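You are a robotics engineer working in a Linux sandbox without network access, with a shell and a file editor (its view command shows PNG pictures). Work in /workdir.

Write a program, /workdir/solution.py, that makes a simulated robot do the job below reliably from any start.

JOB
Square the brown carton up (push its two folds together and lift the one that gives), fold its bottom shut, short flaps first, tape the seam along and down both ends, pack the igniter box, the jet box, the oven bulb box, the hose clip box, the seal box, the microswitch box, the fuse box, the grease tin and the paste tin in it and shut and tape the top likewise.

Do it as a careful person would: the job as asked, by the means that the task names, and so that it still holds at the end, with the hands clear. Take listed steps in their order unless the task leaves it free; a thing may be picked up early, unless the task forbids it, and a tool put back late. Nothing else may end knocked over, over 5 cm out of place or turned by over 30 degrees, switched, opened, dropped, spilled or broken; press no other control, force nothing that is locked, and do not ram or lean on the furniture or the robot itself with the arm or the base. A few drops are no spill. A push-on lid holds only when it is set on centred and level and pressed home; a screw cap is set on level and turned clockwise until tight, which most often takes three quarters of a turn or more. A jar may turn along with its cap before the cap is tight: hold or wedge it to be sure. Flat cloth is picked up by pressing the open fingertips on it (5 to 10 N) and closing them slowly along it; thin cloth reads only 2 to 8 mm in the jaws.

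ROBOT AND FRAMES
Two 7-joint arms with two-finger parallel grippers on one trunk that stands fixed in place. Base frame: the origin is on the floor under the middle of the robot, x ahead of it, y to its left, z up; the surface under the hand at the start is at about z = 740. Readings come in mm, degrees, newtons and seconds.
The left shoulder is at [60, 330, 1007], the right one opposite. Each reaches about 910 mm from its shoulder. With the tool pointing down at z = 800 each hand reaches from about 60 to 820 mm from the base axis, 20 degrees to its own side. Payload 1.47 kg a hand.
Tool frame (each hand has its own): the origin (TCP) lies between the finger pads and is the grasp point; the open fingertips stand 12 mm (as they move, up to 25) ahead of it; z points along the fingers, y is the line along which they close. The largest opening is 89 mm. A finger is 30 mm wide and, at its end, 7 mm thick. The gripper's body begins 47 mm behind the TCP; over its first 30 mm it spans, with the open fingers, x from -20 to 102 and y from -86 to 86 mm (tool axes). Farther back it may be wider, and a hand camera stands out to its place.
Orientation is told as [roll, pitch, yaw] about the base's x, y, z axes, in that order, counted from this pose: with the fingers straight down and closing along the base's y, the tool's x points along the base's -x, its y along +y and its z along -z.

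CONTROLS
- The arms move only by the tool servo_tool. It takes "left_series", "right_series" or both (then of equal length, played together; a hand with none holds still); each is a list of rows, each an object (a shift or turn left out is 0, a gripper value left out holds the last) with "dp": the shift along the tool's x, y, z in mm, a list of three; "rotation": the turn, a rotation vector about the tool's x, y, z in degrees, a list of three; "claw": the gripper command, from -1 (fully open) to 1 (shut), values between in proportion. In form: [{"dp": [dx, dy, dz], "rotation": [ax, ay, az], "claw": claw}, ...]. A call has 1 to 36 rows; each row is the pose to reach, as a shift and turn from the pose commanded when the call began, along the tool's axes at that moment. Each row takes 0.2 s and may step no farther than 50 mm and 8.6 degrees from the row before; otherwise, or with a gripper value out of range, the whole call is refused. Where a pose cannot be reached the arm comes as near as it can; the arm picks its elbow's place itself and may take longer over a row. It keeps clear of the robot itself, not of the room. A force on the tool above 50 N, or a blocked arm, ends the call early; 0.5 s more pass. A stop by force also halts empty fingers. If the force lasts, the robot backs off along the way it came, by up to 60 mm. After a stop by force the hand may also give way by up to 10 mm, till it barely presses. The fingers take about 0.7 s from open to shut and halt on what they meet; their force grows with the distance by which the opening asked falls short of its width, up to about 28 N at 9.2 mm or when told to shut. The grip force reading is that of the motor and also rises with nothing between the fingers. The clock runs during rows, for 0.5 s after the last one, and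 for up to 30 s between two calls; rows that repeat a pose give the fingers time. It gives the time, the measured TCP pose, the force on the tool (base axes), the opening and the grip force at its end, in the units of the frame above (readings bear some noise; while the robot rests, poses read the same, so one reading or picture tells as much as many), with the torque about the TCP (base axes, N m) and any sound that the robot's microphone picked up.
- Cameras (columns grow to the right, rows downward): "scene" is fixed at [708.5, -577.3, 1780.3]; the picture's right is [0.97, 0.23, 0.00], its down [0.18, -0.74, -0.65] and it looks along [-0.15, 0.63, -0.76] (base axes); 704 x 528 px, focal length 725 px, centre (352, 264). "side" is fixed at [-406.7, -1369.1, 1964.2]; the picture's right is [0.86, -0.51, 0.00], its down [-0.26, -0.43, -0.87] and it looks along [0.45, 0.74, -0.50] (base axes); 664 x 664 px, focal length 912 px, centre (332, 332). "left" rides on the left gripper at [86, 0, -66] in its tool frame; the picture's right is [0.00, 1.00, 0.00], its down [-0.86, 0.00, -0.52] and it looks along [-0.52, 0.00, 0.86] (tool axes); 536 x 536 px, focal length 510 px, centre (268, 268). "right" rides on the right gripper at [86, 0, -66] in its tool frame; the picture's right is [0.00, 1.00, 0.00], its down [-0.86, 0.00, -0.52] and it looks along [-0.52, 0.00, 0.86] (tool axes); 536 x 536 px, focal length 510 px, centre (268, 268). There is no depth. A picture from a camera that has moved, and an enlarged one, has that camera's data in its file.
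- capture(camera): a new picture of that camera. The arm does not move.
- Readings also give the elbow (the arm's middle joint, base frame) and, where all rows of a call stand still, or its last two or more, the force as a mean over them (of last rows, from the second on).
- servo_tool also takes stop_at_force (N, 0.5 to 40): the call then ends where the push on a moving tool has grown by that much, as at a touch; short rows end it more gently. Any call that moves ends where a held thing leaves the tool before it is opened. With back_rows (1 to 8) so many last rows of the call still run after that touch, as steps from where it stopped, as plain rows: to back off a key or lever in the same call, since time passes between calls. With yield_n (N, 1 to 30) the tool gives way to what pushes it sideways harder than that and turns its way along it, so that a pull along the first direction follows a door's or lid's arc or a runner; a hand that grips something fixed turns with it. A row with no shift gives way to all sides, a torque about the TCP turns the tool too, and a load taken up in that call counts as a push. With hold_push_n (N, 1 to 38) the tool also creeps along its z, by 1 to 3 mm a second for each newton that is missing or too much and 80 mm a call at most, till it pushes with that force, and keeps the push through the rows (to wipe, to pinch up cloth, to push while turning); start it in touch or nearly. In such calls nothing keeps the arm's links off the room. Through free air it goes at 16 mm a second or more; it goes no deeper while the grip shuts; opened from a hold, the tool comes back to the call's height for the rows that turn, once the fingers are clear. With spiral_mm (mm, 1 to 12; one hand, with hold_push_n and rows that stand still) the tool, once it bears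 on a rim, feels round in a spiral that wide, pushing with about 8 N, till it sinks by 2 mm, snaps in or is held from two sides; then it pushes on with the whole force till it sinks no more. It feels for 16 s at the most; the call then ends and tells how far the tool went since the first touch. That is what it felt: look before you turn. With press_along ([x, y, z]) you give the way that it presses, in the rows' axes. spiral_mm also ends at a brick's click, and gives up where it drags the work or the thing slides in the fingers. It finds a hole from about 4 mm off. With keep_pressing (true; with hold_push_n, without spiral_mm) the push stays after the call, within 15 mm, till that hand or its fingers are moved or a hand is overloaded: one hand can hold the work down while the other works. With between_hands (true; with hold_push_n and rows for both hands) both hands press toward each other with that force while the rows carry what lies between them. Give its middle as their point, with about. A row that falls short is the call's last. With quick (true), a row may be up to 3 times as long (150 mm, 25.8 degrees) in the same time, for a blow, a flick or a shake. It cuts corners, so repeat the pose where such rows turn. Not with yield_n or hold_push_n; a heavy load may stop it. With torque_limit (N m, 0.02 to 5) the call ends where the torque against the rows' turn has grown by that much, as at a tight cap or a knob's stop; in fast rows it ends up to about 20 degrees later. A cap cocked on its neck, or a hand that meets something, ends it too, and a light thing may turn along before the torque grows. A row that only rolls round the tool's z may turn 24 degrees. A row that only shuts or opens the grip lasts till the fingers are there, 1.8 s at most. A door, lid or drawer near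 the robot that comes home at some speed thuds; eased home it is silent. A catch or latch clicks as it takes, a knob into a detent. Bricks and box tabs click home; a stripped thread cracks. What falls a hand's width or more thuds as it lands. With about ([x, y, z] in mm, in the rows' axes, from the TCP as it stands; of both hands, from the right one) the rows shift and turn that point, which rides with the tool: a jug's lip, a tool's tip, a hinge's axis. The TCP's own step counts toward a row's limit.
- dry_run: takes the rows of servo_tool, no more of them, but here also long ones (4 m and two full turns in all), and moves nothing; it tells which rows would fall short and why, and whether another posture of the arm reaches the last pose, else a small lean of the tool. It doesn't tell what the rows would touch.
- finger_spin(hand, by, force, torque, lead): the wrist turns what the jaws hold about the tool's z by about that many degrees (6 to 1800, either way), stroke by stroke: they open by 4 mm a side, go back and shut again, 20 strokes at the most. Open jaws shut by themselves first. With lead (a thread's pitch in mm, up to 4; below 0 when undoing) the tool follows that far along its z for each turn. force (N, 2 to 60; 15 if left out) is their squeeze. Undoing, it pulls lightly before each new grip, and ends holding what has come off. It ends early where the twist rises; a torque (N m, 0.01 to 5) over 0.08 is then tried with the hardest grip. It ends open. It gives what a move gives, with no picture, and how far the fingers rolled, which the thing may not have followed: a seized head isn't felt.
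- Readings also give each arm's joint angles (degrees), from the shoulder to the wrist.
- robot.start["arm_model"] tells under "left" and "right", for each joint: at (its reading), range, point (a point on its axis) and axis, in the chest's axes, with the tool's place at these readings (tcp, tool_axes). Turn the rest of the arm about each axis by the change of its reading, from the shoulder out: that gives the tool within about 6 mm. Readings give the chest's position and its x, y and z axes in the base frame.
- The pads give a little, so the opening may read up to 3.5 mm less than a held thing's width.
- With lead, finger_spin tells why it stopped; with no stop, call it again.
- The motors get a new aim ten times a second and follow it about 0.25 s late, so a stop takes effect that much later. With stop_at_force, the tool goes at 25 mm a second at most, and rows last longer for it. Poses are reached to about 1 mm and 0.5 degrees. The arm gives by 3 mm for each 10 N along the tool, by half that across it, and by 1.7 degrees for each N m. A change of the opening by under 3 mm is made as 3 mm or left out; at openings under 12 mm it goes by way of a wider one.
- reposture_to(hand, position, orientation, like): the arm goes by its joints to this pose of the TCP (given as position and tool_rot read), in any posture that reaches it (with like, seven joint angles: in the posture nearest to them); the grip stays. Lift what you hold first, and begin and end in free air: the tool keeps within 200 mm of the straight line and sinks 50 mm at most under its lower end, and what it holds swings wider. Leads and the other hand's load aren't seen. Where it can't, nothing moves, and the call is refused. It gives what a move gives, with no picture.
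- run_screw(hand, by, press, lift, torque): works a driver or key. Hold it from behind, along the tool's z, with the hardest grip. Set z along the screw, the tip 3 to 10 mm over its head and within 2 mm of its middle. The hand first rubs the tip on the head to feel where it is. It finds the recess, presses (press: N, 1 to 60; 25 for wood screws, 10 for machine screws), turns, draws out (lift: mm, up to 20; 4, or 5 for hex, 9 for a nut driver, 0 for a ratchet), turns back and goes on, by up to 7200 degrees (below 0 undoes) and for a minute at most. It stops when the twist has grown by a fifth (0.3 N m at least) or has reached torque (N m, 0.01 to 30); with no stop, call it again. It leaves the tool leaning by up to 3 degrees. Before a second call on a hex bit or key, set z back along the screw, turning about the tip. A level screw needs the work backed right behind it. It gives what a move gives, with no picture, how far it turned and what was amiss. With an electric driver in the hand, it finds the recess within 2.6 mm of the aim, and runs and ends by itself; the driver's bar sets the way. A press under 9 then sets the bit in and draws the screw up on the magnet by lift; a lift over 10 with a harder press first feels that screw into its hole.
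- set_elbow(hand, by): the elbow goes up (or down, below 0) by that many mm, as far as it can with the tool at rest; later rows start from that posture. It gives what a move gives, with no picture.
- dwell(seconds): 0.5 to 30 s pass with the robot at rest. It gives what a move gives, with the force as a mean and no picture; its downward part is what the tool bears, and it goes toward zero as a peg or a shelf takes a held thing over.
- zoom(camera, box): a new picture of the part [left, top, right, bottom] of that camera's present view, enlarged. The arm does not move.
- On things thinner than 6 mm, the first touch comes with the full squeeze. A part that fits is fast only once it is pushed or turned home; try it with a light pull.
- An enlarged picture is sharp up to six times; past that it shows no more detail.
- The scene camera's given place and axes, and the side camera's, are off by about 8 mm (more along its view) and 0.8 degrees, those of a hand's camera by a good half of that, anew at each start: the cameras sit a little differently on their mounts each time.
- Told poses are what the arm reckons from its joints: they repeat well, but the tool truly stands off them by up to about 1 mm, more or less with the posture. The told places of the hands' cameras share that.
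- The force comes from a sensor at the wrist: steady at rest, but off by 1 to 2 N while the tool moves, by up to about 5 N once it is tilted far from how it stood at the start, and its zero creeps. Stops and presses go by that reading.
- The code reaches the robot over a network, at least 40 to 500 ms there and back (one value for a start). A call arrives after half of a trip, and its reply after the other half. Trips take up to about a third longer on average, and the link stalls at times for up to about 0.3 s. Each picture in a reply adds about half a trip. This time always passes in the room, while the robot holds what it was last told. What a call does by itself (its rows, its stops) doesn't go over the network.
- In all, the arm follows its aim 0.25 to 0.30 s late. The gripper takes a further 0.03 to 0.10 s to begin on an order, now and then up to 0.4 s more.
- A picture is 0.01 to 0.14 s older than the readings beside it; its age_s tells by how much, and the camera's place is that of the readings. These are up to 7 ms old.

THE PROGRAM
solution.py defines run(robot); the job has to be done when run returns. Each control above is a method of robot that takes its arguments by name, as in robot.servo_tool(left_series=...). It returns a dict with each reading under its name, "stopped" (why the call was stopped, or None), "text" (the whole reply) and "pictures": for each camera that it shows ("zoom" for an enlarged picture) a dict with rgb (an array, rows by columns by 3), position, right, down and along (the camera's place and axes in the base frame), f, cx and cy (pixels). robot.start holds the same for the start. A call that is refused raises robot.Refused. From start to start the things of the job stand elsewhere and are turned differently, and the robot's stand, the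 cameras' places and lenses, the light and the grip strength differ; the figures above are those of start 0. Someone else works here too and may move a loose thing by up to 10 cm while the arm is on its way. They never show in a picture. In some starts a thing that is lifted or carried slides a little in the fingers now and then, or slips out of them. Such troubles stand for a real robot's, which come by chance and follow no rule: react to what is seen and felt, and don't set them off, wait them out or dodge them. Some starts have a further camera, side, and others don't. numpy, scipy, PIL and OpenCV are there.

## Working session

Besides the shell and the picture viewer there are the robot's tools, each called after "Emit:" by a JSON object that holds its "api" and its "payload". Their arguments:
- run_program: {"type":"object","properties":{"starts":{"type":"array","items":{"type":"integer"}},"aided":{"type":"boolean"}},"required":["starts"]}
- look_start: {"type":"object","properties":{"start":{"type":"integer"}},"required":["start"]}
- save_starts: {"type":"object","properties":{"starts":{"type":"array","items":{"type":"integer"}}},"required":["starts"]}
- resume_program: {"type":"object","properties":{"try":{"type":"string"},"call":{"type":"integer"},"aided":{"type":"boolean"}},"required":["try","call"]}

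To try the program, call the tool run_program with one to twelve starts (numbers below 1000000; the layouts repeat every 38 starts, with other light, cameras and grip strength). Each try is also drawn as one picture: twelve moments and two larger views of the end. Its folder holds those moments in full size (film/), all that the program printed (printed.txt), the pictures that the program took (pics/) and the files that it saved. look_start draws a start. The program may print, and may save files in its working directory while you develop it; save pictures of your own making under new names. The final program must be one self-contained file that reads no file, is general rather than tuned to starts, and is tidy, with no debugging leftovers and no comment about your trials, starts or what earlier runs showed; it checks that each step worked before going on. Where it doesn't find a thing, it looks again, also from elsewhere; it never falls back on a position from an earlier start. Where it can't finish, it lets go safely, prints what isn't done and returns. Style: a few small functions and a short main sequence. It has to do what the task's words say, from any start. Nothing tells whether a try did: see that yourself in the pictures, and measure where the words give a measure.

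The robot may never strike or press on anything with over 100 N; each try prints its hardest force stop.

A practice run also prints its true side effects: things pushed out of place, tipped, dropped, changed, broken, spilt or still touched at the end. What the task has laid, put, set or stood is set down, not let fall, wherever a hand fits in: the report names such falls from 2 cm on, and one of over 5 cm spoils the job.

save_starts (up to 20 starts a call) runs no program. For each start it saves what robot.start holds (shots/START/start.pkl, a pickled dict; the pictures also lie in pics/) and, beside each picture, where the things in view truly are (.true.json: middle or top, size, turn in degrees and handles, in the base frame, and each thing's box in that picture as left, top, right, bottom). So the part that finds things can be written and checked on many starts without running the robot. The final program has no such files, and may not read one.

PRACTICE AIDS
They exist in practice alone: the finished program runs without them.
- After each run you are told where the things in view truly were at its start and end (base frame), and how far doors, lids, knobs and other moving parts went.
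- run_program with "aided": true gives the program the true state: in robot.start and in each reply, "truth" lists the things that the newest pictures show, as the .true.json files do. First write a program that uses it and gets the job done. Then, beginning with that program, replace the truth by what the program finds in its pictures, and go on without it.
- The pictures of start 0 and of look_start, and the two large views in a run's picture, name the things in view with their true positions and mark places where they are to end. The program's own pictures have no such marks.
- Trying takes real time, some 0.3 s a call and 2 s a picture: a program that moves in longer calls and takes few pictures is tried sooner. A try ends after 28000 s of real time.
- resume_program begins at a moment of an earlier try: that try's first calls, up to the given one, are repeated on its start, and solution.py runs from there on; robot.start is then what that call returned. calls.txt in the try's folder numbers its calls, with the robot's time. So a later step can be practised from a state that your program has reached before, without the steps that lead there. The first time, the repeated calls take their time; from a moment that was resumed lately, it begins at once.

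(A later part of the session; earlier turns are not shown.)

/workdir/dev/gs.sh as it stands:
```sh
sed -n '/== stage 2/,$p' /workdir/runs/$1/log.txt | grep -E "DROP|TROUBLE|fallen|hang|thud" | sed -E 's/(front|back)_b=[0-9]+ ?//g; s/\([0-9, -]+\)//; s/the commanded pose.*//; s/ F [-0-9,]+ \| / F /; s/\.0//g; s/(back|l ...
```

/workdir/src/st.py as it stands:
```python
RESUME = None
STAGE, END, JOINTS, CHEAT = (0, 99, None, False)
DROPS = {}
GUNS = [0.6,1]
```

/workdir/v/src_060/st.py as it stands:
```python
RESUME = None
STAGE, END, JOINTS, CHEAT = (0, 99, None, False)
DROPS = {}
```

Emit:
{"api": "run_program", "payload": {"starts": [44,46,51,65], "aided": true}}

```text
start 44: the program ran to its end; ended at 1627 s after 767 calls; force stops 0; side effects: none; picture: runs/064_start44/film.png
truly, at the start (base frame, mm): brown carton middle [582.0, 98.0, 742.0], turned -94.0 degrees; igniter box middle [619.0, 369.0, 758.0], turned 161.0 degrees; brown carton inside top [538.0, 101.0, 818.0], turned -94.0 degrees; jet box middle [532.0, 282.0, 754.0], turned 12.0 degrees; oven bulb box middle [879.0, 381.0, 757.0], turned 74.0 degrees; hose clip box middle [609.0, 271.0, 756.0], turned 24.0 degrees; seal box middle [796.0, 102.0, 753.0], turned 130.0 degrees; microswitch box middle [694.0, 337.0, 755.0], turned 66.0 degrees; fuse box middle [778.0, 360.0, 752.0], turned -87.0 degrees; grease tin middle [828.0, 282.0, 756.0], turned -124.0 degrees; paste tin middle [710.0, 251.0, 756.0], turned 174.0 degrees; brown carton back bottom flap middle [484.0, -46.0, 751.0], turned to 0.0 degrees (shut 90.0, open 0.0); brown carton right bottom flap middle [485.0, -81.0, 744.0], turned to -0.0 degrees (shut 90.0, open 0.0); brown carton back wall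 middle [572.0, -52.0, 751.0], turned to 178.0 degrees (shut 90.0, open 0.0); brown carton front bottom flap middle [494.0, 104.0, 742.0], turned to 0.0 degrees (shut 90.0, open 0.0); brown carton right wall middle [570.0, -87.0, 744.0], turned to 2.0 degrees (shut 90.0, open 0.0)
truly, at the end (base frame, mm): brown carton middle [521.0, -125.0, 792.0], turned 0.0 degrees; igniter box middle [494.0, -155.0, 764.0], turned 90.0 degrees; brown carton inside top [521.0, -202.0, 748.0], turned 0.0 degrees; jet box middle [574.0, -247.0, 761.0], turned 91.0 degrees; oven bulb box middle [501.0, -250.0, 763.0], turned 92.0 degrees; hose clip box middle [490.0, -202.0, 763.0], turned -88.0 degrees; seal box middle [583.0, -155.0, 760.0], turned -89.0 degrees; microswitch box middle [563.0, -201.0, 763.0], turned -87.0 degrees; fuse box middle [517.0, -245.0, 791.0], turned 92.0 degrees; grease tin middle [529.0, -201.0, 792.0], turned 157.0 degrees; paste tin middle [541.0, -154.0, 785.0], turned 84.0 degrees; brown carton back top flap middle [528.0, -313.0, 859.0], turned to -65.0 degrees (shut 90.0, open 0.0); brown carton left top flap middle [433.0, -201.0, 872.0], turned to 31.6 degrees (shut 90.0, open 0.0); brown carton right top flap middle [616.0, -203.0, 872.0], turned to 32.1 degrees (shut 90.0, open 0.0); brown carton back wall middle [528.0, -279.0, 793.0], turned to 92.6 degrees (shut 90.0, open 0.0); brown carton front top flap middle [521.0, -101.0, 872.0], turned to -39.8 degrees (shut 90.0, open 0.0)
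truly, parts that move: brown carton back bottom flap turns from 90 (shut) to 0 (open) degrees: 0 at the start, 0 to 90.3 on the way, 89.9 at the end; brown carton right bottom flap turns from 90 (shut) to 0 (open) degrees: -0 at the start, -0 to 149.5 on the way, 89.9 at the end; brown carton back wall turns from 90 (shut) to 0 (open) degrees: 178 at the start, 66 to 178 on the way, 92.6 at the end; brown carton front bottom flap turns from 90 (shut) to 0 (open) degrees: 0 at the start, 0 to 90.3 on the way, 89.9 at the end; brown carton right wall turns from 90 (shut) to 0 (open) degrees: 2 at the start, 2 to 135 on the way, 87.4 at the end; brown carton left bottom flap turns from 90 (shut) to 0 (open) degrees: 0 at the start, 0 to 149.3 on the way, 89.9 at the end; brown carton left wall turns from 90 (shut) to 0 (open) degrees: 2 at the start, 2 to 135 on the way, 87.4 at the end; brown carton left top flap turns from 90 (shut) to 0 (open) degrees: 0 at the start, 0 to 69.4 on the way, 31.6 at the end
packing: the fingers did not close on the item
fold_short_flaps: the left hand could not reach its goal
fold_long_flaps: the long flaps are not under the fingers
fold_long_flaps: the long flaps are not under the fingers
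fold_long_flaps: the long flaps are not under the fingers
Stopped, because the carton did not take the form that it should have. Not done: fold its top shut, tape its top

start 46: the program ran to its end; ended at 1744 s after 826 calls; force stops 0; side effects: none; picture: runs/064_start46/film.png
truly, at the start (base frame, mm): brown carton middle [625.0, 150.0, 742.0], turned -89.0 degrees; igniter box middle [510.0, 376.0, 758.0], turned -47.0 degrees; brown carton inside top [580.0, 149.0, 818.0], turned -89.0 degrees; jet box middle [510.0, 297.0, 754.0], turned -86.0 degrees; oven bulb box middle [613.0, 376.0, 757.0], turned -161.0 degrees; hose clip box middle [698.0, 380.0, 756.0], turned 94.0 degrees; seal box middle [863.0, 378.0, 753.0], turned -11.0 degrees; microswitch box middle [691.0, 312.0, 755.0], turned 81.0 degrees; fuse box middle [825.0, 213.0, 752.0], turned -162.0 degrees; grease tin middle [778.0, 328.0, 756.0], turned -175.0 degrees; paste tin middle [824.0, 141.0, 756.0], turned -85.0 degrees; brown carton back bottom flap middle [539.0, -2.0, 751.0], turned to 0.0 degrees (shut 90.0, open 0.0); brown carton right bottom flap middle [543.0, -37.0, 744.0], turned to -0.0 degrees (shut 90.0, open 0.0); brown carton back wall middle [627.0, 0.0, 751.0], turned to 178.0 degrees (shut 90.0, open 0.0); brown carton right wall middle [628.0, -35.0, 744.0], turned to 2.0 degrees (shut 90.0, open 0.0); brown carton front bottom flap middle [536.0, 148.0, 742.0], turned to 0.0 degrees (shut 90.0, open 0.0)
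truly, at the end (base frame, mm): brown carton middle [598.0, 103.0, 792.0], turned -15.0 degrees; igniter box middle [563.0, 80.0, 764.0], turned -104.0 degrees; brown carton inside top [578.0, 28.0, 748.0], turned -15.0 degrees; jet box middle [616.0, -27.0, 761.0], turned -105.0 degrees; oven bulb box middle [543.0, -14.0, 763.0], turned -103.0 degrees; hose clip box middle [546.0, 34.0, 763.0], turned 76.0 degrees; seal box middle [639.0, 63.0, 760.0], turned -105.0 degrees; microswitch box middle [618.0, 16.0, 763.0], turned -105.0 degrees; fuse box middle [558.0, -18.0, 791.0], turned -102.0 degrees; grease tin middle [585.0, 26.0, 792.0], turned 82.0 degrees; paste tin middle [584.0, 72.0, 796.0], turned 171.0 degrees; brown carton left top flap middle [509.0, 48.0, 839.0], turned to 90.0 degrees (shut 90.0, open 0.0); brown carton front top flap middle [588.0, 66.0, 843.0], turned to 90.3 degrees (shut 90.0, open 0.0); brown carton left wall middle [472.0, 57.0, 792.0], turned to 89.0 degrees (shut 90.0, open 0.0); brown carton back top flap middle [571.0, -10.0, 843.0], turned to 90.3 degrees (shut 90.0, open 0.0); brown carton back wall middle [561.0, -46.0, 792.0], turned to 91.0 degrees (shut 90.0, open 0.0)
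truly, parts that move: brown carton back bottom flap turns from 90 (shut) to 0 (open) degrees: 0 at the start, 0 to 90.3 on the way, 90 at the end; brown carton right bottom flap turns from 90 (shut) to 0 (open) degrees: -0 at the start, -0 to 150.4 on the way, 89.8 at the end; brown carton back wall turns from 90 (shut) to 0 (open) degrees: 178 at the start, 77.7 to 178 on the way, 91 at the end; brown carton right wall turns from 90 (shut) to 0 (open) degrees: 2 at the start, 2 to 135 on the way, 89 at the end; brown carton front bottom flap turns from 90 (shut) to 0 (open) degrees: 0 at the start, 0 to 90.3 on the way, 90 at the end; brown carton left bottom flap turns from 90 (shut) to 0 (open) degrees: 0 at the start, 0 to 151.4 on the way, 89.7 at the end; brown carton left wall turns from 90 (shut) to 0 (open) degrees: 2 at the start, 2 to 135 on the way, 89 at the end; brown carton left top flap turns from 90 (shut) to 0 (open) degrees: 0 at the start, 0 to 142.1 on the way, 90 at the end
packing: the fingers did not close on the item

start 51: the program ran to its end; ended at 276 s after 131 calls; force stops 0; side effects: none; picture: runs/064_start51/film.png
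truly, at the start (base frame, mm): brown carton middle [514.0, 50.0, 742.0], turned -73.0 degrees; igniter box middle [411.0, 352.0, 758.0], turned -129.0 degrees; brown carton inside top [472.0, 37.0, 818.0], turned -73.0 degrees; jet box middle [683.0, 301.0, 754.0], turned 154.0 degrees; oven bulb box middle [495.0, 399.0, 757.0], turned 70.0 degrees; hose clip box middle [808.0, 221.0, 756.0], turned 70.0 degrees; seal box middle [508.0, 314.0, 753.0], turned -11.0 degrees; microswitch box middle [609.0, 356.0, 755.0], turned 170.0 degrees; fuse box middle [534.0, 242.0, 752.0], turned -79.0 degrees; grease tin middle [662.0, 215.0, 756.0], turned 41.0 degrees; paste tin middle [829.0, 327.0, 756.0], turned 125.0 degrees; brown carton front bottom flap middle [430.0, 24.0, 742.0], turned to 0.0 degrees (shut 90.0, open 0.0); brown carton left bottom flap middle [423.0, 58.0, 748.0], turned to 0.0 degrees (shut 90.0, open 0.0); brown carton back bottom flap middle [474.0, -119.0, 751.0], turned to 0.0 degrees (shut 90.0, open 0.0); brown carton left wall middle [504.0, 84.0, 748.0], turned to 2.0 degrees (shut 90.0, open 0.0); brown carton back wall middle [559.0, -93.0, 751.0], turned to 178.0 degrees (shut 90.0, open 0.0)
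truly, at the end (base frame, mm): brown carton middle [559.0, 2.0, 866.0], turned 165.0 degrees; igniter box middle [411.0, 352.0, 758.0], turned -129.0 degrees; brown carton inside top [539.0, -72.0, 911.0], turned 165.0 degrees; jet box middle [683.0, 301.0, 754.0], turned 154.0 degrees; oven bulb box middle [495.0, 399.0, 757.0], turned 70.0 degrees; hose clip box middle [808.0, 221.0, 756.0], turned 70.0 degrees; seal box middle [508.0, 314.0, 753.0], turned -11.0 degrees; microswitch box middle [609.0, 356.0, 755.0], turned 170.0 degrees; fuse box middle [534.0, 242.0, 752.0], turned -79.0 degrees; grease tin middle [662.0, 215.0, 756.0], turned 41.0 degrees; paste tin middle [829.0, 327.0, 756.0], turned 125.0 degrees; brown carton back bottom flap middle [527.0, -117.0, 941.0], turned to 50.5 degrees (shut 90.0, open 0.0); brown carton back wall middle [519.0, -146.0, 866.0], turned to 90.3 degrees (shut 90.0, open 0.0); brown carton right bottom flap middle [468.0, -53.0, 914.0], turned to 89.1 degrees (shut 90.0, open 0.0); brown carton left bottom flap middle [610.0, -91.0, 913.0], turned to 90.0 degrees (shut 90.0, open 0.0); red tape gun middle [535.0, -296.0, 769.0], turned -13.0 degrees
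truly, parts that move: brown carton front bottom flap turns from 90 (shut) to 0 (open) degrees: 0 at the start, 0 to 85.5 on the way, 47.8 at the end; brown carton left bottom flap turns from 90 (shut) to 0 (open) degrees: 0 at the start, 0 to 150.7 on the way, 90 at the end; brown carton back bottom flap turns from 90 (shut) to 0 (open) degrees: 0 at the start, 0 to 90 on the way, 50.5 at the end; brown carton left wall turns from 90 (shut) to 0 (open) degrees: 2 at the start, 2 to 135 on the way, 89.7 at the end; brown carton back wall turns from 90 (shut) to 0 (open) degrees: 178 at the start, 67.1 to 178 on the way, 90.3 at the end; brown carton right bottom flap turns from 90 (shut) to 0 (open) degrees: -0 at the start, -0 to 149.1 on the way, 89.1 at the end; brown carton right top flap turns from 90 (shut) to 0 (open) degrees: -0 at the start, -0 to -0 on the way, -0 at the end; brown carton left top flap turns from 90 (shut) to 0 (open) degrees: 0 at the start, 0 to 0 on the way, 0 at the end
Stopped, because the tape gun is no longer where it was. Not done: tape its bottom, turn it upright, pack it, fold its top shut, tape its top

start 65: the program ran to its end; ended at 622 s after 232 calls; force stops 0; side effects: none; picture: runs/064_start65/film.png
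truly, at the start (base frame, mm): brown carton middle [469.0, 228.0, 742.0], turned -85.0 degrees; igniter box middle [525.0, 425.0, 758.0], turned 139.0 degrees; brown carton inside top [424.0, 224.0, 818.0], turned -85.0 degrees; jet box middle [411.0, 525.0, 754.0], turned -14.0 degrees; oven bulb box middle [437.0, 411.0, 757.0], turned -71.0 degrees; hose clip box middle [713.0, 266.0, 756.0], turned 137.0 degrees; seal box middle [665.0, 343.0, 753.0], turned 167.0 degrees; microswitch box middle [609.0, 461.0, 755.0], turned 143.0 degrees; fuse box middle [711.0, 510.0, 752.0], turned 90.0 degrees; grease tin middle [801.0, 484.0, 756.0], turned 150.0 degrees; paste tin middle [729.0, 441.0, 756.0], turned 85.0 degrees; brown carton back wall middle [483.0, 79.0, 751.0], turned to 178.0 degrees (shut 90.0, open 0.0); brown carton right wall middle [486.0, 44.0, 744.0], turned to 2.0 degrees (shut 90.0, open 0.0); brown carton back bottom flap middle [395.0, 70.0, 751.0], turned to 0.0 degrees (shut 90.0, open 0.0); brown carton right bottom flap middle [402.0, 36.0, 744.0], turned to -0.0 degrees (shut 90.0, open 0.0); brown carton back top flap middle [571.0, 87.0, 751.0], turned to 0.0 degrees (shut 90.0, open 0.0)
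truly, at the end (base frame, mm): brown carton middle [561.0, 192.0, 866.0], turned 168.0 degrees; igniter box middle [525.0, 425.0, 758.0], turned 139.0 degrees; brown carton inside top [545.0, 117.0, 911.0], turned 168.0 degrees; jet box middle [411.0, 525.0, 754.0], turned -14.0 degrees; oven bulb box middle [437.0, 411.0, 757.0], turned -71.0 degrees; hose clip box middle [713.0, 266.0, 756.0], turned 137.0 degrees; seal box middle [665.0, 343.0, 753.0], turned 167.0 degrees; microswitch box middle [609.0, 461.0, 755.0], turned 143.0 degrees; fuse box middle [711.0, 510.0, 752.0], turned 90.0 degrees; grease tin middle [801.0, 484.0, 756.0], turned 150.0 degrees; paste tin middle [729.0, 441.0, 756.0], turned 85.0 degrees; brown carton front bottom flap middle [555.0, 164.0, 942.0], turned to 49.3 degrees (shut 90.0, open 0.0); brown carton right bottom flap middle [469.0, 132.0, 913.0], turned to 90.4 degrees (shut 90.0, open 0.0); brown carton right wall middle [432.0, 141.0, 866.0], turned to 87.4 degrees (shut 90.0, open 0.0); brown carton back bottom flap middle [528.0, 71.0, 943.0], turned to 47.4 degrees (shut 90.0, open 0.0); brown carton left bottom flap middle [614.0, 104.0, 914.0], turned to 89.2 degrees (shut 90.0, open 0.0)
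truly, parts that move: brown carton back wall turns from 90 (shut) to 0 (open) degrees: 178 at the start, 48 to 178 on the way, 92.6 at the end; brown carton right wall turns from 90 (shut) to 0 (open) degrees: 2 at the start, 2 to 134 on the way, 87.4 at the end; brown carton back bottom flap turns from 90 (shut) to 0 (open) degrees: 0 at the start, 0 to 85.4 on the way, 47.4 at the end; brown carton right bottom flap turns from 90 (shut) to 0 (open) degrees: -0 at the start, -0 to 151.5 on the way, 90.4 at the end; brown carton back top flap turns from 90 (shut) to 0 (open) degrees: 0 at the start, -0.2 to 1 on the way, -0 at the end; brown carton left wall turns from 90 (shut) to 0 (open) degrees: 2 at the start, 2 to 134 on the way, 87.4 at the end; brown carton left bottom flap turns from 90 (shut) to 0 (open) degrees: 0 at the start, 0 to 149.5 on the way, 89.2 at the end; brown carton left top flap turns from 90 (shut) to 0 (open) degrees: 0 at the start, 0 to 0 on the way, -0 at the end
laying the tape gun back: something was in the hand's way
laying the tape gun back: something was in the hand's way
laying the tape gun back: something was in the hand's way
laying the tape gun back: something was in the hand's way
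Stopped, because the tape gun could not be laid back. Not done: tape its bottom, turn it upright, pack it, fold its top shut, tape its top
```

```bash
cd /workdir; for r in $(ls runs | tail -4); do echo == $r; bash dev/gs.sh $r | grep -v hang | head -20; done; python3 dev/sum.py 064 | cut -c1-900
```

```text
== 064_start44
#274 DROP 0.6 [ 575. -319.  990.] F -1,1,2 
   see 16 fallen gun  0.80 [ 563. -144.  -26.]
   see 17 fallen gun  0.76 err -11.9 -29.8 1
   see 19 fallen gun  0.84 [ 517. -222.  -41.]
   see 20 fallen gun  0.79 err 1.3 -0.8 -0
#452 DROP 1 [ 596. -154. 1008.] F -1,-2,-1  
   see 27 fallen gun  0.65 [ 542. -122.  145.]
   see 28 fallen gun  0.72 err 6.2 23.4 -3.1
   see 30 fallen gun  0.81 [572. -66. 166.]
   see 31 fallen gun  0.78 err -2.2 -0.2 -0.4
#978 TROUBLE the fingers did not close on the item [619. 369. 783.] F 0,1,-1 front_t=-60 back_t=-61  
#1270   down -0 35.5 F 0,1,-1 front_t=-60 back_t=-61   stopped in row 13 (left hand): the force on the tool ch
#1325   down -0 44.2 F -0,2,-1 front_t=-60 back_t=-61  stopped in row 13 (left hand): the force on the tool ch
#1410 TROUBLE the left hand could not reach its goal F 2,1,2 right_t=73 left_t=69   back_t=-61  left hand out 
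#1446 holding F 0,2,0 back_t=-61  right_t=34 left_t=34  stopped in row 27 (right hand): the force on the tool 
#1478 TROUBLE the long flaps are not under the fingers F -1,0,-1 front_t=-35 left_t=32 right_t=34  back_t=-64 
#1508 holding F 1,2,1 back_t=-64  right_t=34 left_t=33  stopped in row 27 (right hand): the force on the tool 
#1541 TROUBLE the long flaps are not under the fingers F -1,-0,-1 front_t=-32 left_t=32 right_t=33  back_t=-65
#1571 holding F -0,1,-1 back_t=-65  right_t=33 left_t=33  stopped in row 27 (right hand): the force on the too
#1603 TROUBLE the long flaps are not under the fingers F -1,0,-1 front_t=-31 right_t=32 left_t=32  back_t=-65 
== 064_start46
#291 DROP 0.6 [ 613. -206.  989.] F 1,-0,-0 
   see 16 fallen gun  0.74 [ 522. -144.  -48.]
   see 17 fallen gun  0.76 err 0.8 -2.2 -0.3
#422 DROP 1 [ 576. -164. 1008.] F 1,-0,0  
   see 24 fallen gun  0.91 [ 642. -102.  169.]
   see 25 fallen gun  0.81 err 3.1 26.4 0.3
   see 27 fallen gun  0.80 [657. -47. 162.]
   see 28 fallen gun  0.79 err -3.1 -0.7 -0.8
#1145 TROUBLE the fingers did not close on the item [691. 312. 778.] F -1,1,-1 front_t=-61 
== 064_start51
#263 TROUBLE FINAL the tape gun is no longer where it was F 0,0,0 
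== 064_start65
#293 DROP 0.6 [ 604. -141. 1074.] F -0,-0,-4 
   see 16 fallen gun  0.82 [ 755.  -59. -154.]
   see 17 fallen gun  0.93 err -16.9 24.4 0.3
   see 19 fallen gun  0.72 [ 719.  -48. -184.]
   see 20 fallen gun  0.75 err -5.3 -0.3 -1.6
#415 TROUBLE something was in the hand's way F 0,-0,0   stopped in row 20 (right hand): the force on the tool 
   see 22 fallen gun  0.68 [ 719.  -48. -184.]
   see 23 fallen gun  0.78 err -5.1 -0.5 -0.6
#478 TROUBLE something was in the hand's way F -0,0,0   stopped in row 23 (right hand): the force on the tool 
   see 25 fallen gun  0.71 [ 719.  -49. -184.]
   see 26 fallen gun  0.78 err -5.2 0.4 -0.9
#542 TROUBLE something was in the hand's way F -0,0,0   stopped in row 24 (right hand): the force on the tool 
   see 28 fallen gun  0.73 [ 719.  -48. -184.]
   see 29 fallen gun  0.78 err -5 -0 -0.9
#606 TROUBLE something was in the hand's way F 0,0,0   stopped in row 26 (right hand): the force on the tool c
#610 TROUBLE FINAL the tape gun could not be laid back F -0,0,-0  
===== 064_start44
0:see 4 close 1.0 vs 0.99 | 0:see 9 close 1.13 vs 1.13 | 2:grip 28.3 | 2:see 16 fallen gun (2,) 0.80 [ 563. -144.  -26.] | 2:see 17 fallen gun (2,) 0.76 err -11.9 -29.8 1.0 | 2:see 19 fallen gun  0.84 [ 517. -222.  -41.] | 2:see 20 fallen gun  0.79 err 1.3 -0.8 -0.0 | 2:grip 27.7 | 2:grip 28.1 | 2:strain right 129 [ | 2:see 27 fallen gun  0.65 [ 542. -122.  145.] | 2:see 28 fallen gun (2,) 0.72 err 6.2 23.4 -3.1 | 2:see 30 fallen gun  0.81 [572. -66. 166.] | 2:see 31 fallen gun  0.78 err -2.2 -0.2 -0.4 | 2:grip 28.1 | 2:see 34 carton ((90, 46), (0, 0)) 1.08 err 2.3 -0.7 2.6 | 2:grip 27.4 | 2:see 41 carton ((90, 90), (0, 0)) 1.04 err 1.5 -0.9 2.3 | 2:LEN 68 56 | 3:#894 STOP back_wall=93 17, 0]/0 -17, 0]/0 (546, 57, 792, -6, 90) stopped in row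 3 (right hand): the held thing left the tool; the commanded pose is now the measured one | 4:missed | 4:#978 TROUBLE the fingers did not close on th
last stage 5 ach its goal
fold_long_flaps: the long flaps are not under the fingers
fold_long_flaps: the long flaps are not under the fingers
fold_long_flaps: the long flaps are not under the fingers
Stopped, because the carton did not take the form that it should have. Not done: fold its top shut, tape its top
===== 064_start46
0:see 4 close 1.0 vs 0.97 | 0:see 9 close 1.07 vs 1.08 | 2:grip 28.0 | 2:see 16 fallen gun  0.74 [ 522. -144.  -48.] | 2:see 17 fallen gun  0.76 err 0.8 -2.2 -0.3 | 2:grip 28.2 | 2:grip 27.9 | 2:see 25 fallen gun (2,) 0.81 err 3.1 26.4 0.3 | 2:see 27 fallen gun  0.80 [657. -47. 162.] | 2:see 28 fallen gun  0.79 err -3.1 -0.7 -0.8 | 2:grip 27.8 | 2:see 31 carton ((90, 46), (0, 0)) 1.07 err 0.8 -3.1 2.7 | 2:grip 27.8 | 2:see 38 carton ((90, 90), (0, 0)) 0.98 err 0.7 -2.6 2.6 | 2:LEN 67 56 | 4:missed | 4:#1145 TROUBLE the fingers did not close on the item [691. 312. 778.] front_t=-61 (578, 104, 792, -6, 90) | 5:rest right_t=84 left_t=83 | 6:see 71 close 1.15 vs 1.15 | 6:refused right | 6:LEN 89 89
last stage 6 packing: the fingers did not close on the item
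===== 064_start51
0:see 4 close 1.06 vs 1.04 | 0:#123 STOP  14, 0]/0 -14, 1]/0 (518, 10, 866, 179, 90) stopped in row 4 (right hand): the held thing left the tool; the commanded pose is now the measured one | 0:see 9 close 1.11 vs 1.11 | 2:see 13 tape gun  0.76 err 5.6 -3.0 1.0 | 2:#263 TROUBLE FINAL the tape gun is no longer where it was back_b=50 (559, 2, 866, 165, 90)
last stage 2 Stopped, because the tape gun is no longer where it was. Not done: tape its bottom, turn it upright, pack it, fold its top shut, tape its top
===== 064_start65
0:see 4 close 0.98 vs 1.00 | 0:see 7 carton ((0, 0), (0, 0)) 0.91 err -0.2 7.6 -0.3 | 0:#116 STOP  -11, 77]/16 -23, 74]/16 (461, 258, 913, -175, 90) stopped in row 10 (right hand): the held thing left the tool; the commanded pose is now the measured one | 0:#123 STOP  13, 0]/0 -13, 0]/0 (433, 187, 866, -179, 90) stopped in row 3 (left hand): the held thing left the tool; the commanded pose is now the measured one | 0:see 9 close 1.06 vs 1.06 | 2:grip 26.0 | 2:see 16 fallen gun (2,) 0.82 [ 755.  -59. -154.] | 2:see 17 fallen gun (2,) 0.93 err -16.9 24.4 0.3 | 2:see 19 fallen gun  0.72 [ 719.  -48. -184.] | 2:see 20 fallen gun  0.75 err -5.3 -0.3 -1.6 | 2:#415 TROUBLE something was in the hand's way left_wall=87 (561, 192, 866, 168, 90) stopped in row 20 (right hand): the force on the tool changed by as much as was asked; the commanded pose now lies on the row's line, as far along  | 2:see
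last stage 2 pe gun back: something was in the hand's way
laying the tape gun back: something was in the hand's way
laying the tape gun back: something was in the hand's way
Stopped, because the tape gun could not be laid back. Not done: tape its bottom, turn it upright, pack it, fold its top shut, tape its top
```

```bash
cd /workdir && ls && ls runs | tail -8 && cat b.sh && wc -l src/*.py
```

```text
__pycache__
b.sh
dev
pics
runs
shots
solution.py
src
start0
v
063_start44
063_start46
063_start51
063_start65
064_start44
064_start46
064_start51
064_start65
#!/bin/bash
# b.sh [run dir, stage [end]] : dev build (resume from that run's saved state)
cd /workdir/src
python3 - "$@" > st.py <<'P'
import sys,os
a=sys.argv[1:]
print('RESUME =', open(f'../runs/{a[0]}/state{a[1]}.pkl','rb').read() if a else None)
print('STAGE, END, JOINTS, CHEAT =', (int(a[1]) if a else 0, int(a[2]) if len(a)>2 else int(os.environ.get('END',99)), os.environ.get('JOINTS'), bool(os.environ.get('CHEAT'))))
print('DROPS =', os.environ.get('DROPS','{}'))
print('GUNS =', os.environ.get('GUNS','[]'))
P
cat p1.py p2.py p3.py p4.py p5.py p6.py dbg.py model.py m4.py st.py > ../solution.py; python3 -m py_compile ../solution.py
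   93 src/dbg.py
   17 src/m1.py
   59 src/m2.py
   18 src/m3.py
   10 src/m4.py
    1 src/model.py
  395 src/p1.py
  268 src/p2.py
  219 src/p3.py
  230 src/p4.py
  320 src/p5.py
  108 src/p6.py
    4 src/st.py
 1742 total
```

```bash
cd /workdir && cat src/p6.py && cat dev/pk.sh && cat dev/sum.py | head -60
```

```text
# ---------------------------------------------------------------- the job

Room = collections.namedtuple("Room", "flat gun board")     # the carton as it lay, the gun's place, the board


def find_things(bot):
    bot.park("right")
    bot.lift("left")
    place, _ = seek(bot, "left", "carton", [carton_shape(FLAT)], TINTED_TAN, vec(550, 75, 180), 220, 60, 580)
    bot.gains["left"] = balance(bot.look("left"), place)
    true_aim(bot, place)
    flat = find_carton(bot, Carton(place, FLAT))
    gun = find_gun(bot, vec(flat.place[0], flat.place[1] - 280, 0))
    return Room(flat, gun, find_board(bot.robot.start["pictures"]["scene"], flat))


def bench(flat, forward, yaw=165):
    """Where to work: on the ground that the flat carton leaves free, and in good reach of both hands."""
    near = min(flat.at(a, c, 0)[0] for a in (-126, 126) for c in (-185, 185))
    return vec(max(near + 80, np.clip(flat.place[0] + forward, 485, 540)), flat.place[1] - 45, yaw)


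def bring(bot, box, place):
    for _ in range(2):
        if np.hypot(*(box.place - place)[:2]) > 20 or abs(box.place[2] - place[2]) > 6:
            box = work(bot, box, Carton(place, box.form), shift)
    return box


def stand_up(bot, box, room):
    box = work(bot, box, Carton(box.place, Form("on end", OPEN, OPEN)), square_up)
    box = work(bot, box, Carton(bench(room.flat, -20, 180), Form("up", OPEN, OPEN)), tumble, 0, 20, 27)
    return bring(bot, box, bench(room.flat, 70))


def fold_shut(bot, box, _):
    box = work(bot, box, box.with_flaps((89, box.form.upper[1])), fold_short_flaps)
    return work(bot, box, box.with_flaps(HALF_SHUT), fold_long_flaps)


def seal(bot, box, room):
    """Tapes the seam till the tape reaches well down both ends."""
    for _ in range(3):
        box = bring(bot, box, bench(room.flat, 70 if box.form.lower == OPEN else 90))
        box = work(bot, box, box.with_flaps(SHUT), tape, room.gun)
        lengths = [tape_length(bot, box, end) for end in (1, -1)]
        say("LENGTHS", lengths)  #D
        if min(lengths) > 35:
            return box
    raise Trouble("the tape does not reach down both ends")


def turn_upright(bot, box, room):
    x, y, _ = bench(room.flat, 30) - 34 * box.a
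    midway = vec(x, y, np.clip(180 - y / 7, 165, 195))      # turned so that neither wrist comes near its shoulder
    box = work(bot, box, Carton(midway, Form("on end", SHUT, OPEN)), tumble, 0, 2, 35)
    return work(bot, box, Carton(bench(room.flat, -20, 175), Form("up", OPEN, SHUT)), tumble, 26, 20, 57)


def fill(bot, box, room):
    """Packs the items. To get at one that lies on or under a flap, it raises the flaps and moves the carton aside."""
    packer, site, aside = Packer(bot, box, room.flat, room.board), box.place, box.place + 50 * box.c
    for _ in range(4 * len(ITEMS)):
        stuck = packer.stuck(box)
        drop.box = box  #D
        if stuck: say("STUCK", stuck)  #D
        if stuck and box.form.upper == SPREAD:
            box = bring(bot, work(bot, box, box.with_flaps(OPEN), fold_long_flaps), aside)
        elif stuck and stuck[0] not in packer.pieces:
            raise Trouble(f"the {stuck[0]} was not found")
        elif not stuck and box.form.upper == OPEN:
            box = bring(bot, box, site)
            box = work(bot, box, box.with_flaps(SPREAD), spread_long_flaps)
        elif not packer.waiting():
            watch(bot, "left", box.at(0, 0, 40), 330, -60); inside(box)  #D
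            return find_carton(bot, box)
        else:
            try:
                packer.move(box, (stuck or packer.waiting())[0])
            except Trouble as trouble:
                print(f"packing: {trouble}")
                log(bot, f"TROUBLE {trouble} {bot.pose('left')[0].round()}")  #D
                bot.let_go()
                packer.pieces.clear()
                box = find_carton(bot, box)
    raise Trouble("not packed: " + ", ".join(packer.waiting()))


def run(robot):
    bot = Bot(robot)
    steps = [("square the carton up", stand_up), ("fold its bottom shut", fold_shut), ("tape its bottom", seal),
             ("turn it upright", turn_upright), ("pack it", fill), ("fold its top shut", fold_shut), ("tape its top", seal)]
    try:
        if RESUME: room, box = resume(bot, steps)  #D
        else:  #D
          room = find_things(bot)  #F        room = find_things(bot)
          box = room.flat  #F        box = room.flat
        while steps:
            if not stage(bot, room, box, 7 - len(steps)): break  #D
            box = (guntest if GUNS and len(steps) == 5 else steps[0][1])(bot, box, room)  #F            box = steps[0][1](bot, box, room)
            steps.pop(0)
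    except (Trouble, robot.Refused) as trouble:
        print(f"Stopped, because {trouble}. Not done: " + ", ".join(name for name, _ in steps))
        log(bot, f"TROUBLE FINAL {trouble}")  #D
        bot.let_go()
    with contextlib.suppress(Trouble):
        bot.park(*HANDS)
grep -E "TROUBLE|STUCK|inside|other slot|poor|high way|  down |  in |short F|rest|STOP|room -" $1/log.txt | sed -E 's/ERR-\S+ \S+ \S+ |F \S+ \| \S+ //g; s/stopped in row.*//; s/(back|front)_t=-6[01] ?//g; s/\([0-9]+, .*\)//; s/ +/ /g' | cut -c1-110 | head -${2:-70} | tr '\n' '|'
import sys,re,glob
for d in sorted(glob.glob(f'/workdir/runs/{sys.argv[1]}*')):
    if len(sys.argv)>2 and d.split('start')[1] not in sys.argv[2:]: continue
    print('=====',d[14:]); st=0; out=[]; last=None
    for l in open(d+'/log.txt'):
        l=l.rstrip(); m=None
        if l.startswith('== stage'): st=int(l.split()[2]); continue
        short=re.sub(r'ERR-\S+ |F \S+ \| \S+ ','',l)
        if re.search('TROUBLE|STOP|SLIPPED|poor|other slot|room -|thud|ELB',l) and 'SOUND' not in l: m=short[:230]
        elif l.startswith('refused'): m='refused '+l.split()[1]
        elif l.startswith('strain') and int(l.split()[2])>45: m=l[:18]
        elif l.startswith('LENGTHS'): m=' '.join(re.findall(r'\d+(?=\))',l)) or l; m='LEN '+m
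        elif 'short rest' in l and re.search(r'(left|right)_[tb]=',l): m='rest '+' '.join(re.findall(r'(?:left|right)_[tb]=\S+',l))
        elif ' picked ' in l and float(l.split()[3])<5: m='missed'
        elif '  down ' in l and not -5<=float(l.split()[2])<=3: m=short[:40]
        elif ' gun ' in l and l[0]=='#' and st==2: m='grip '+l.split()[3]
        elif ' cut ' in l and 'snap' in l and 'cut 42' not in l: m=short[:34]
        elif l.startswith('  in '):
            v=[float(x) for x in re.findall(r'-?\d+\.?\d*',l.split('[',1)[1])]
            if max(abs(v[0]-v[3]),abs(v[1]-v[4]))>7 or len(v)>5 and v[5]>12: m=l[2:]
        elif 'see' in l and ('carton' in l or 'gun' in l):
            k=l.split()[1]; sc=re.search(r' (-?\d\.\d\d) ',l); e=re.search(r'err (\S+) (\S+) (\S+)',l)
            if k!=last:
                first=float(sc[1])
                if e and (max(abs(float(e[1])),abs(float(e[2])))>5.5 or abs(float(e[3]))>2) or first<(0.62 if 'carton' in l else 0.85): m=l.strip()
            elif float(sc[1])>first-0.04: m=f'see {k} close {first} vs {sc[1]}'
            last=k
        elif 'see' in l and 'err' in l:
            sc=float(re.search(r' (-?\d\.\d\d) ',l)[1]); e=[abs(float(x)) for x in l.split()[-3:]]
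            if sc>0.9 and max(e)>5: m=l.strip()
        if m: out.append(f'{st}:{m}')
    print(' | '.join(out)); print('last stage',st, open(d+'/printed.txt').read()[-300:].strip())
```

```bash
cd /workdir && awk '/== stage 4/,/== stage 5/' runs/064_start44/log.txt | grep -nE "carton|STOP|TROUBLE|STUCK|down|SLIP|slot|thud| in " | sed -E 's/ERR-\S+ //g' | cut -c1-190 | head -80
```

```text
7:   see 49 carton ((0, -61), (90, 90)) 1.07 err 2.3 1.4 0.8
8:   see 49 carton ((0, 0), (90, 90)) 0.93 err 1.8 -1.6 -0.2
12:#978 TROUBLE the fingers did not close on the item [619. 369. 783.] F 0,0,-0 | 0,1,-1 front_t=-60 back_t=-61 back_wall=93 (545, 57, 792, -5, 90)
13:   see 51 carton ((0, -61), (90, 90)) 1.07 err 0.4 1.5 0.8
21:#1038   down -4 54.4 F 0,-0,-0 | -0,1,-1 front_t=-60 left_wall=87 (545, 57, 792, -5, 90) stopped in row 13 (left hand): the force on the tool changed by as much as was asked; the commande
25:#1067   down -3 49.3 F 0,-0,0 | -0,1,-1 back_wall=93 right_wall=87 (545, 57, 792, -5, 90) stopped in row 13 (left hand): the force on the tool changed by as much as was asked; the command
30:#1097   down 0 33.6 F 0,0,0 | -0,2,-1 front_t=-60 right_wall=87 (545, 57, 792, -5, 90) stopped in row 13 (left hand): the force on the tool changed by as much as was asked; the commanded 
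34:#1126   down -3 55.0 F 0,0,1 | -0,1,-1 back_wall=93 back_t=-61 (545, 57, 792, -5, 90) stopped in row 13 (left hand): the force on the tool changed by as much as was asked; the commanded p
37:#1155   down -3 51.5 F -0,-0,0 | -0,1,-1 left_wall=87 back_wall=93 (545, 57, 792, -5, 90) stopped in row 13 (left hand): the force on the tool changed by as much as was asked; the command
40:#1180   down 0 47.4 F 0,0,1 | 0,1,-1 front_t=-60 right_wall=87 (545, 57, 792, -5, 90) stopped in row 13 (left hand): the force on the tool changed by as much as was asked; the commanded p
43:#1212   down -2 47.7 F 1,-0,-0 | -0,1,-1 right_wall=87 front_t=-60 (545, 56, 792, -6, 90) stopped in row 13 (left hand): the force on the tool changed by as much as was asked; the command
47:#1246   down -4 53.1 F 1,-0,0 | -0,1,-1 right_wall=87 back_wall=93 (545, 56, 792, -6, 90) stopped in row 13 (left hand): the force on the tool changed by as much as was asked; the command
50:#1270   down -0 35.5 F 0,-0,-0 | 0,1,-1 front_t=-60 back_t=-61 right_wall=87 (545, 56, 792, -6, 90) stopped in row 13 (left hand): the force on the tool changed by as much as was asked; t
53:#1300   down -3 45.4 F 0,-0,-0 | 0,2,-1 back_wall=93 back_t=-61 (545, 56, 792, -6, 90) stopped in row 13 (left hand): the force on the tool changed by as much as was asked; the commanded 
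56:#1325   down -0 44.2 F 1,-0,-0 | -0,2,-1 front_t=-60 back_t=-61 (545, 56, 792, -6, 90) stopped in row 13 (left hand): the force on the tool changed by as much as was asked; the commanded 
59:#1350   down -3 43.5 F 1,0,1 | -0,1,-1 back_wall=93 (545, 56, 792, -6, 90)
62:#1378   down -2 43.5 F 0,0,0 | -0,1,-1 front_t=-60 left_wall=87 (545, 56, 792, -6, 90) stopped in row 13 (left hand): the force on the tool changed by as much as was asked; the commanded 
63:  in igniter box [ 27. -46.   7.] (23, -46) 6
64:  in jet box [-50.  47.   7.] (-48, 48) 0
65:  in oven bulb box [23. 49.  6.] (25, 48) 6
66:  in hose clip box [33.  0.  7.] (30, 2) 8
67:  in seal box [-50. -46.   7.] (-52, -46) 0
68:  in microswitch box [-43.   2.   7.] (-45, 2) 2
69:  in fuse box [ 8. 48. 39.] (10, 47) 6
70:  in grease tin [-7. -2. 37.] (-7, -1) 0
71:  in paste tin [  8. -46.  41.] (10, -47) 6
72:   see 71 carton ((0, -61), (90, 90)) 0.94 err 2.1 -0.1 1.3
```

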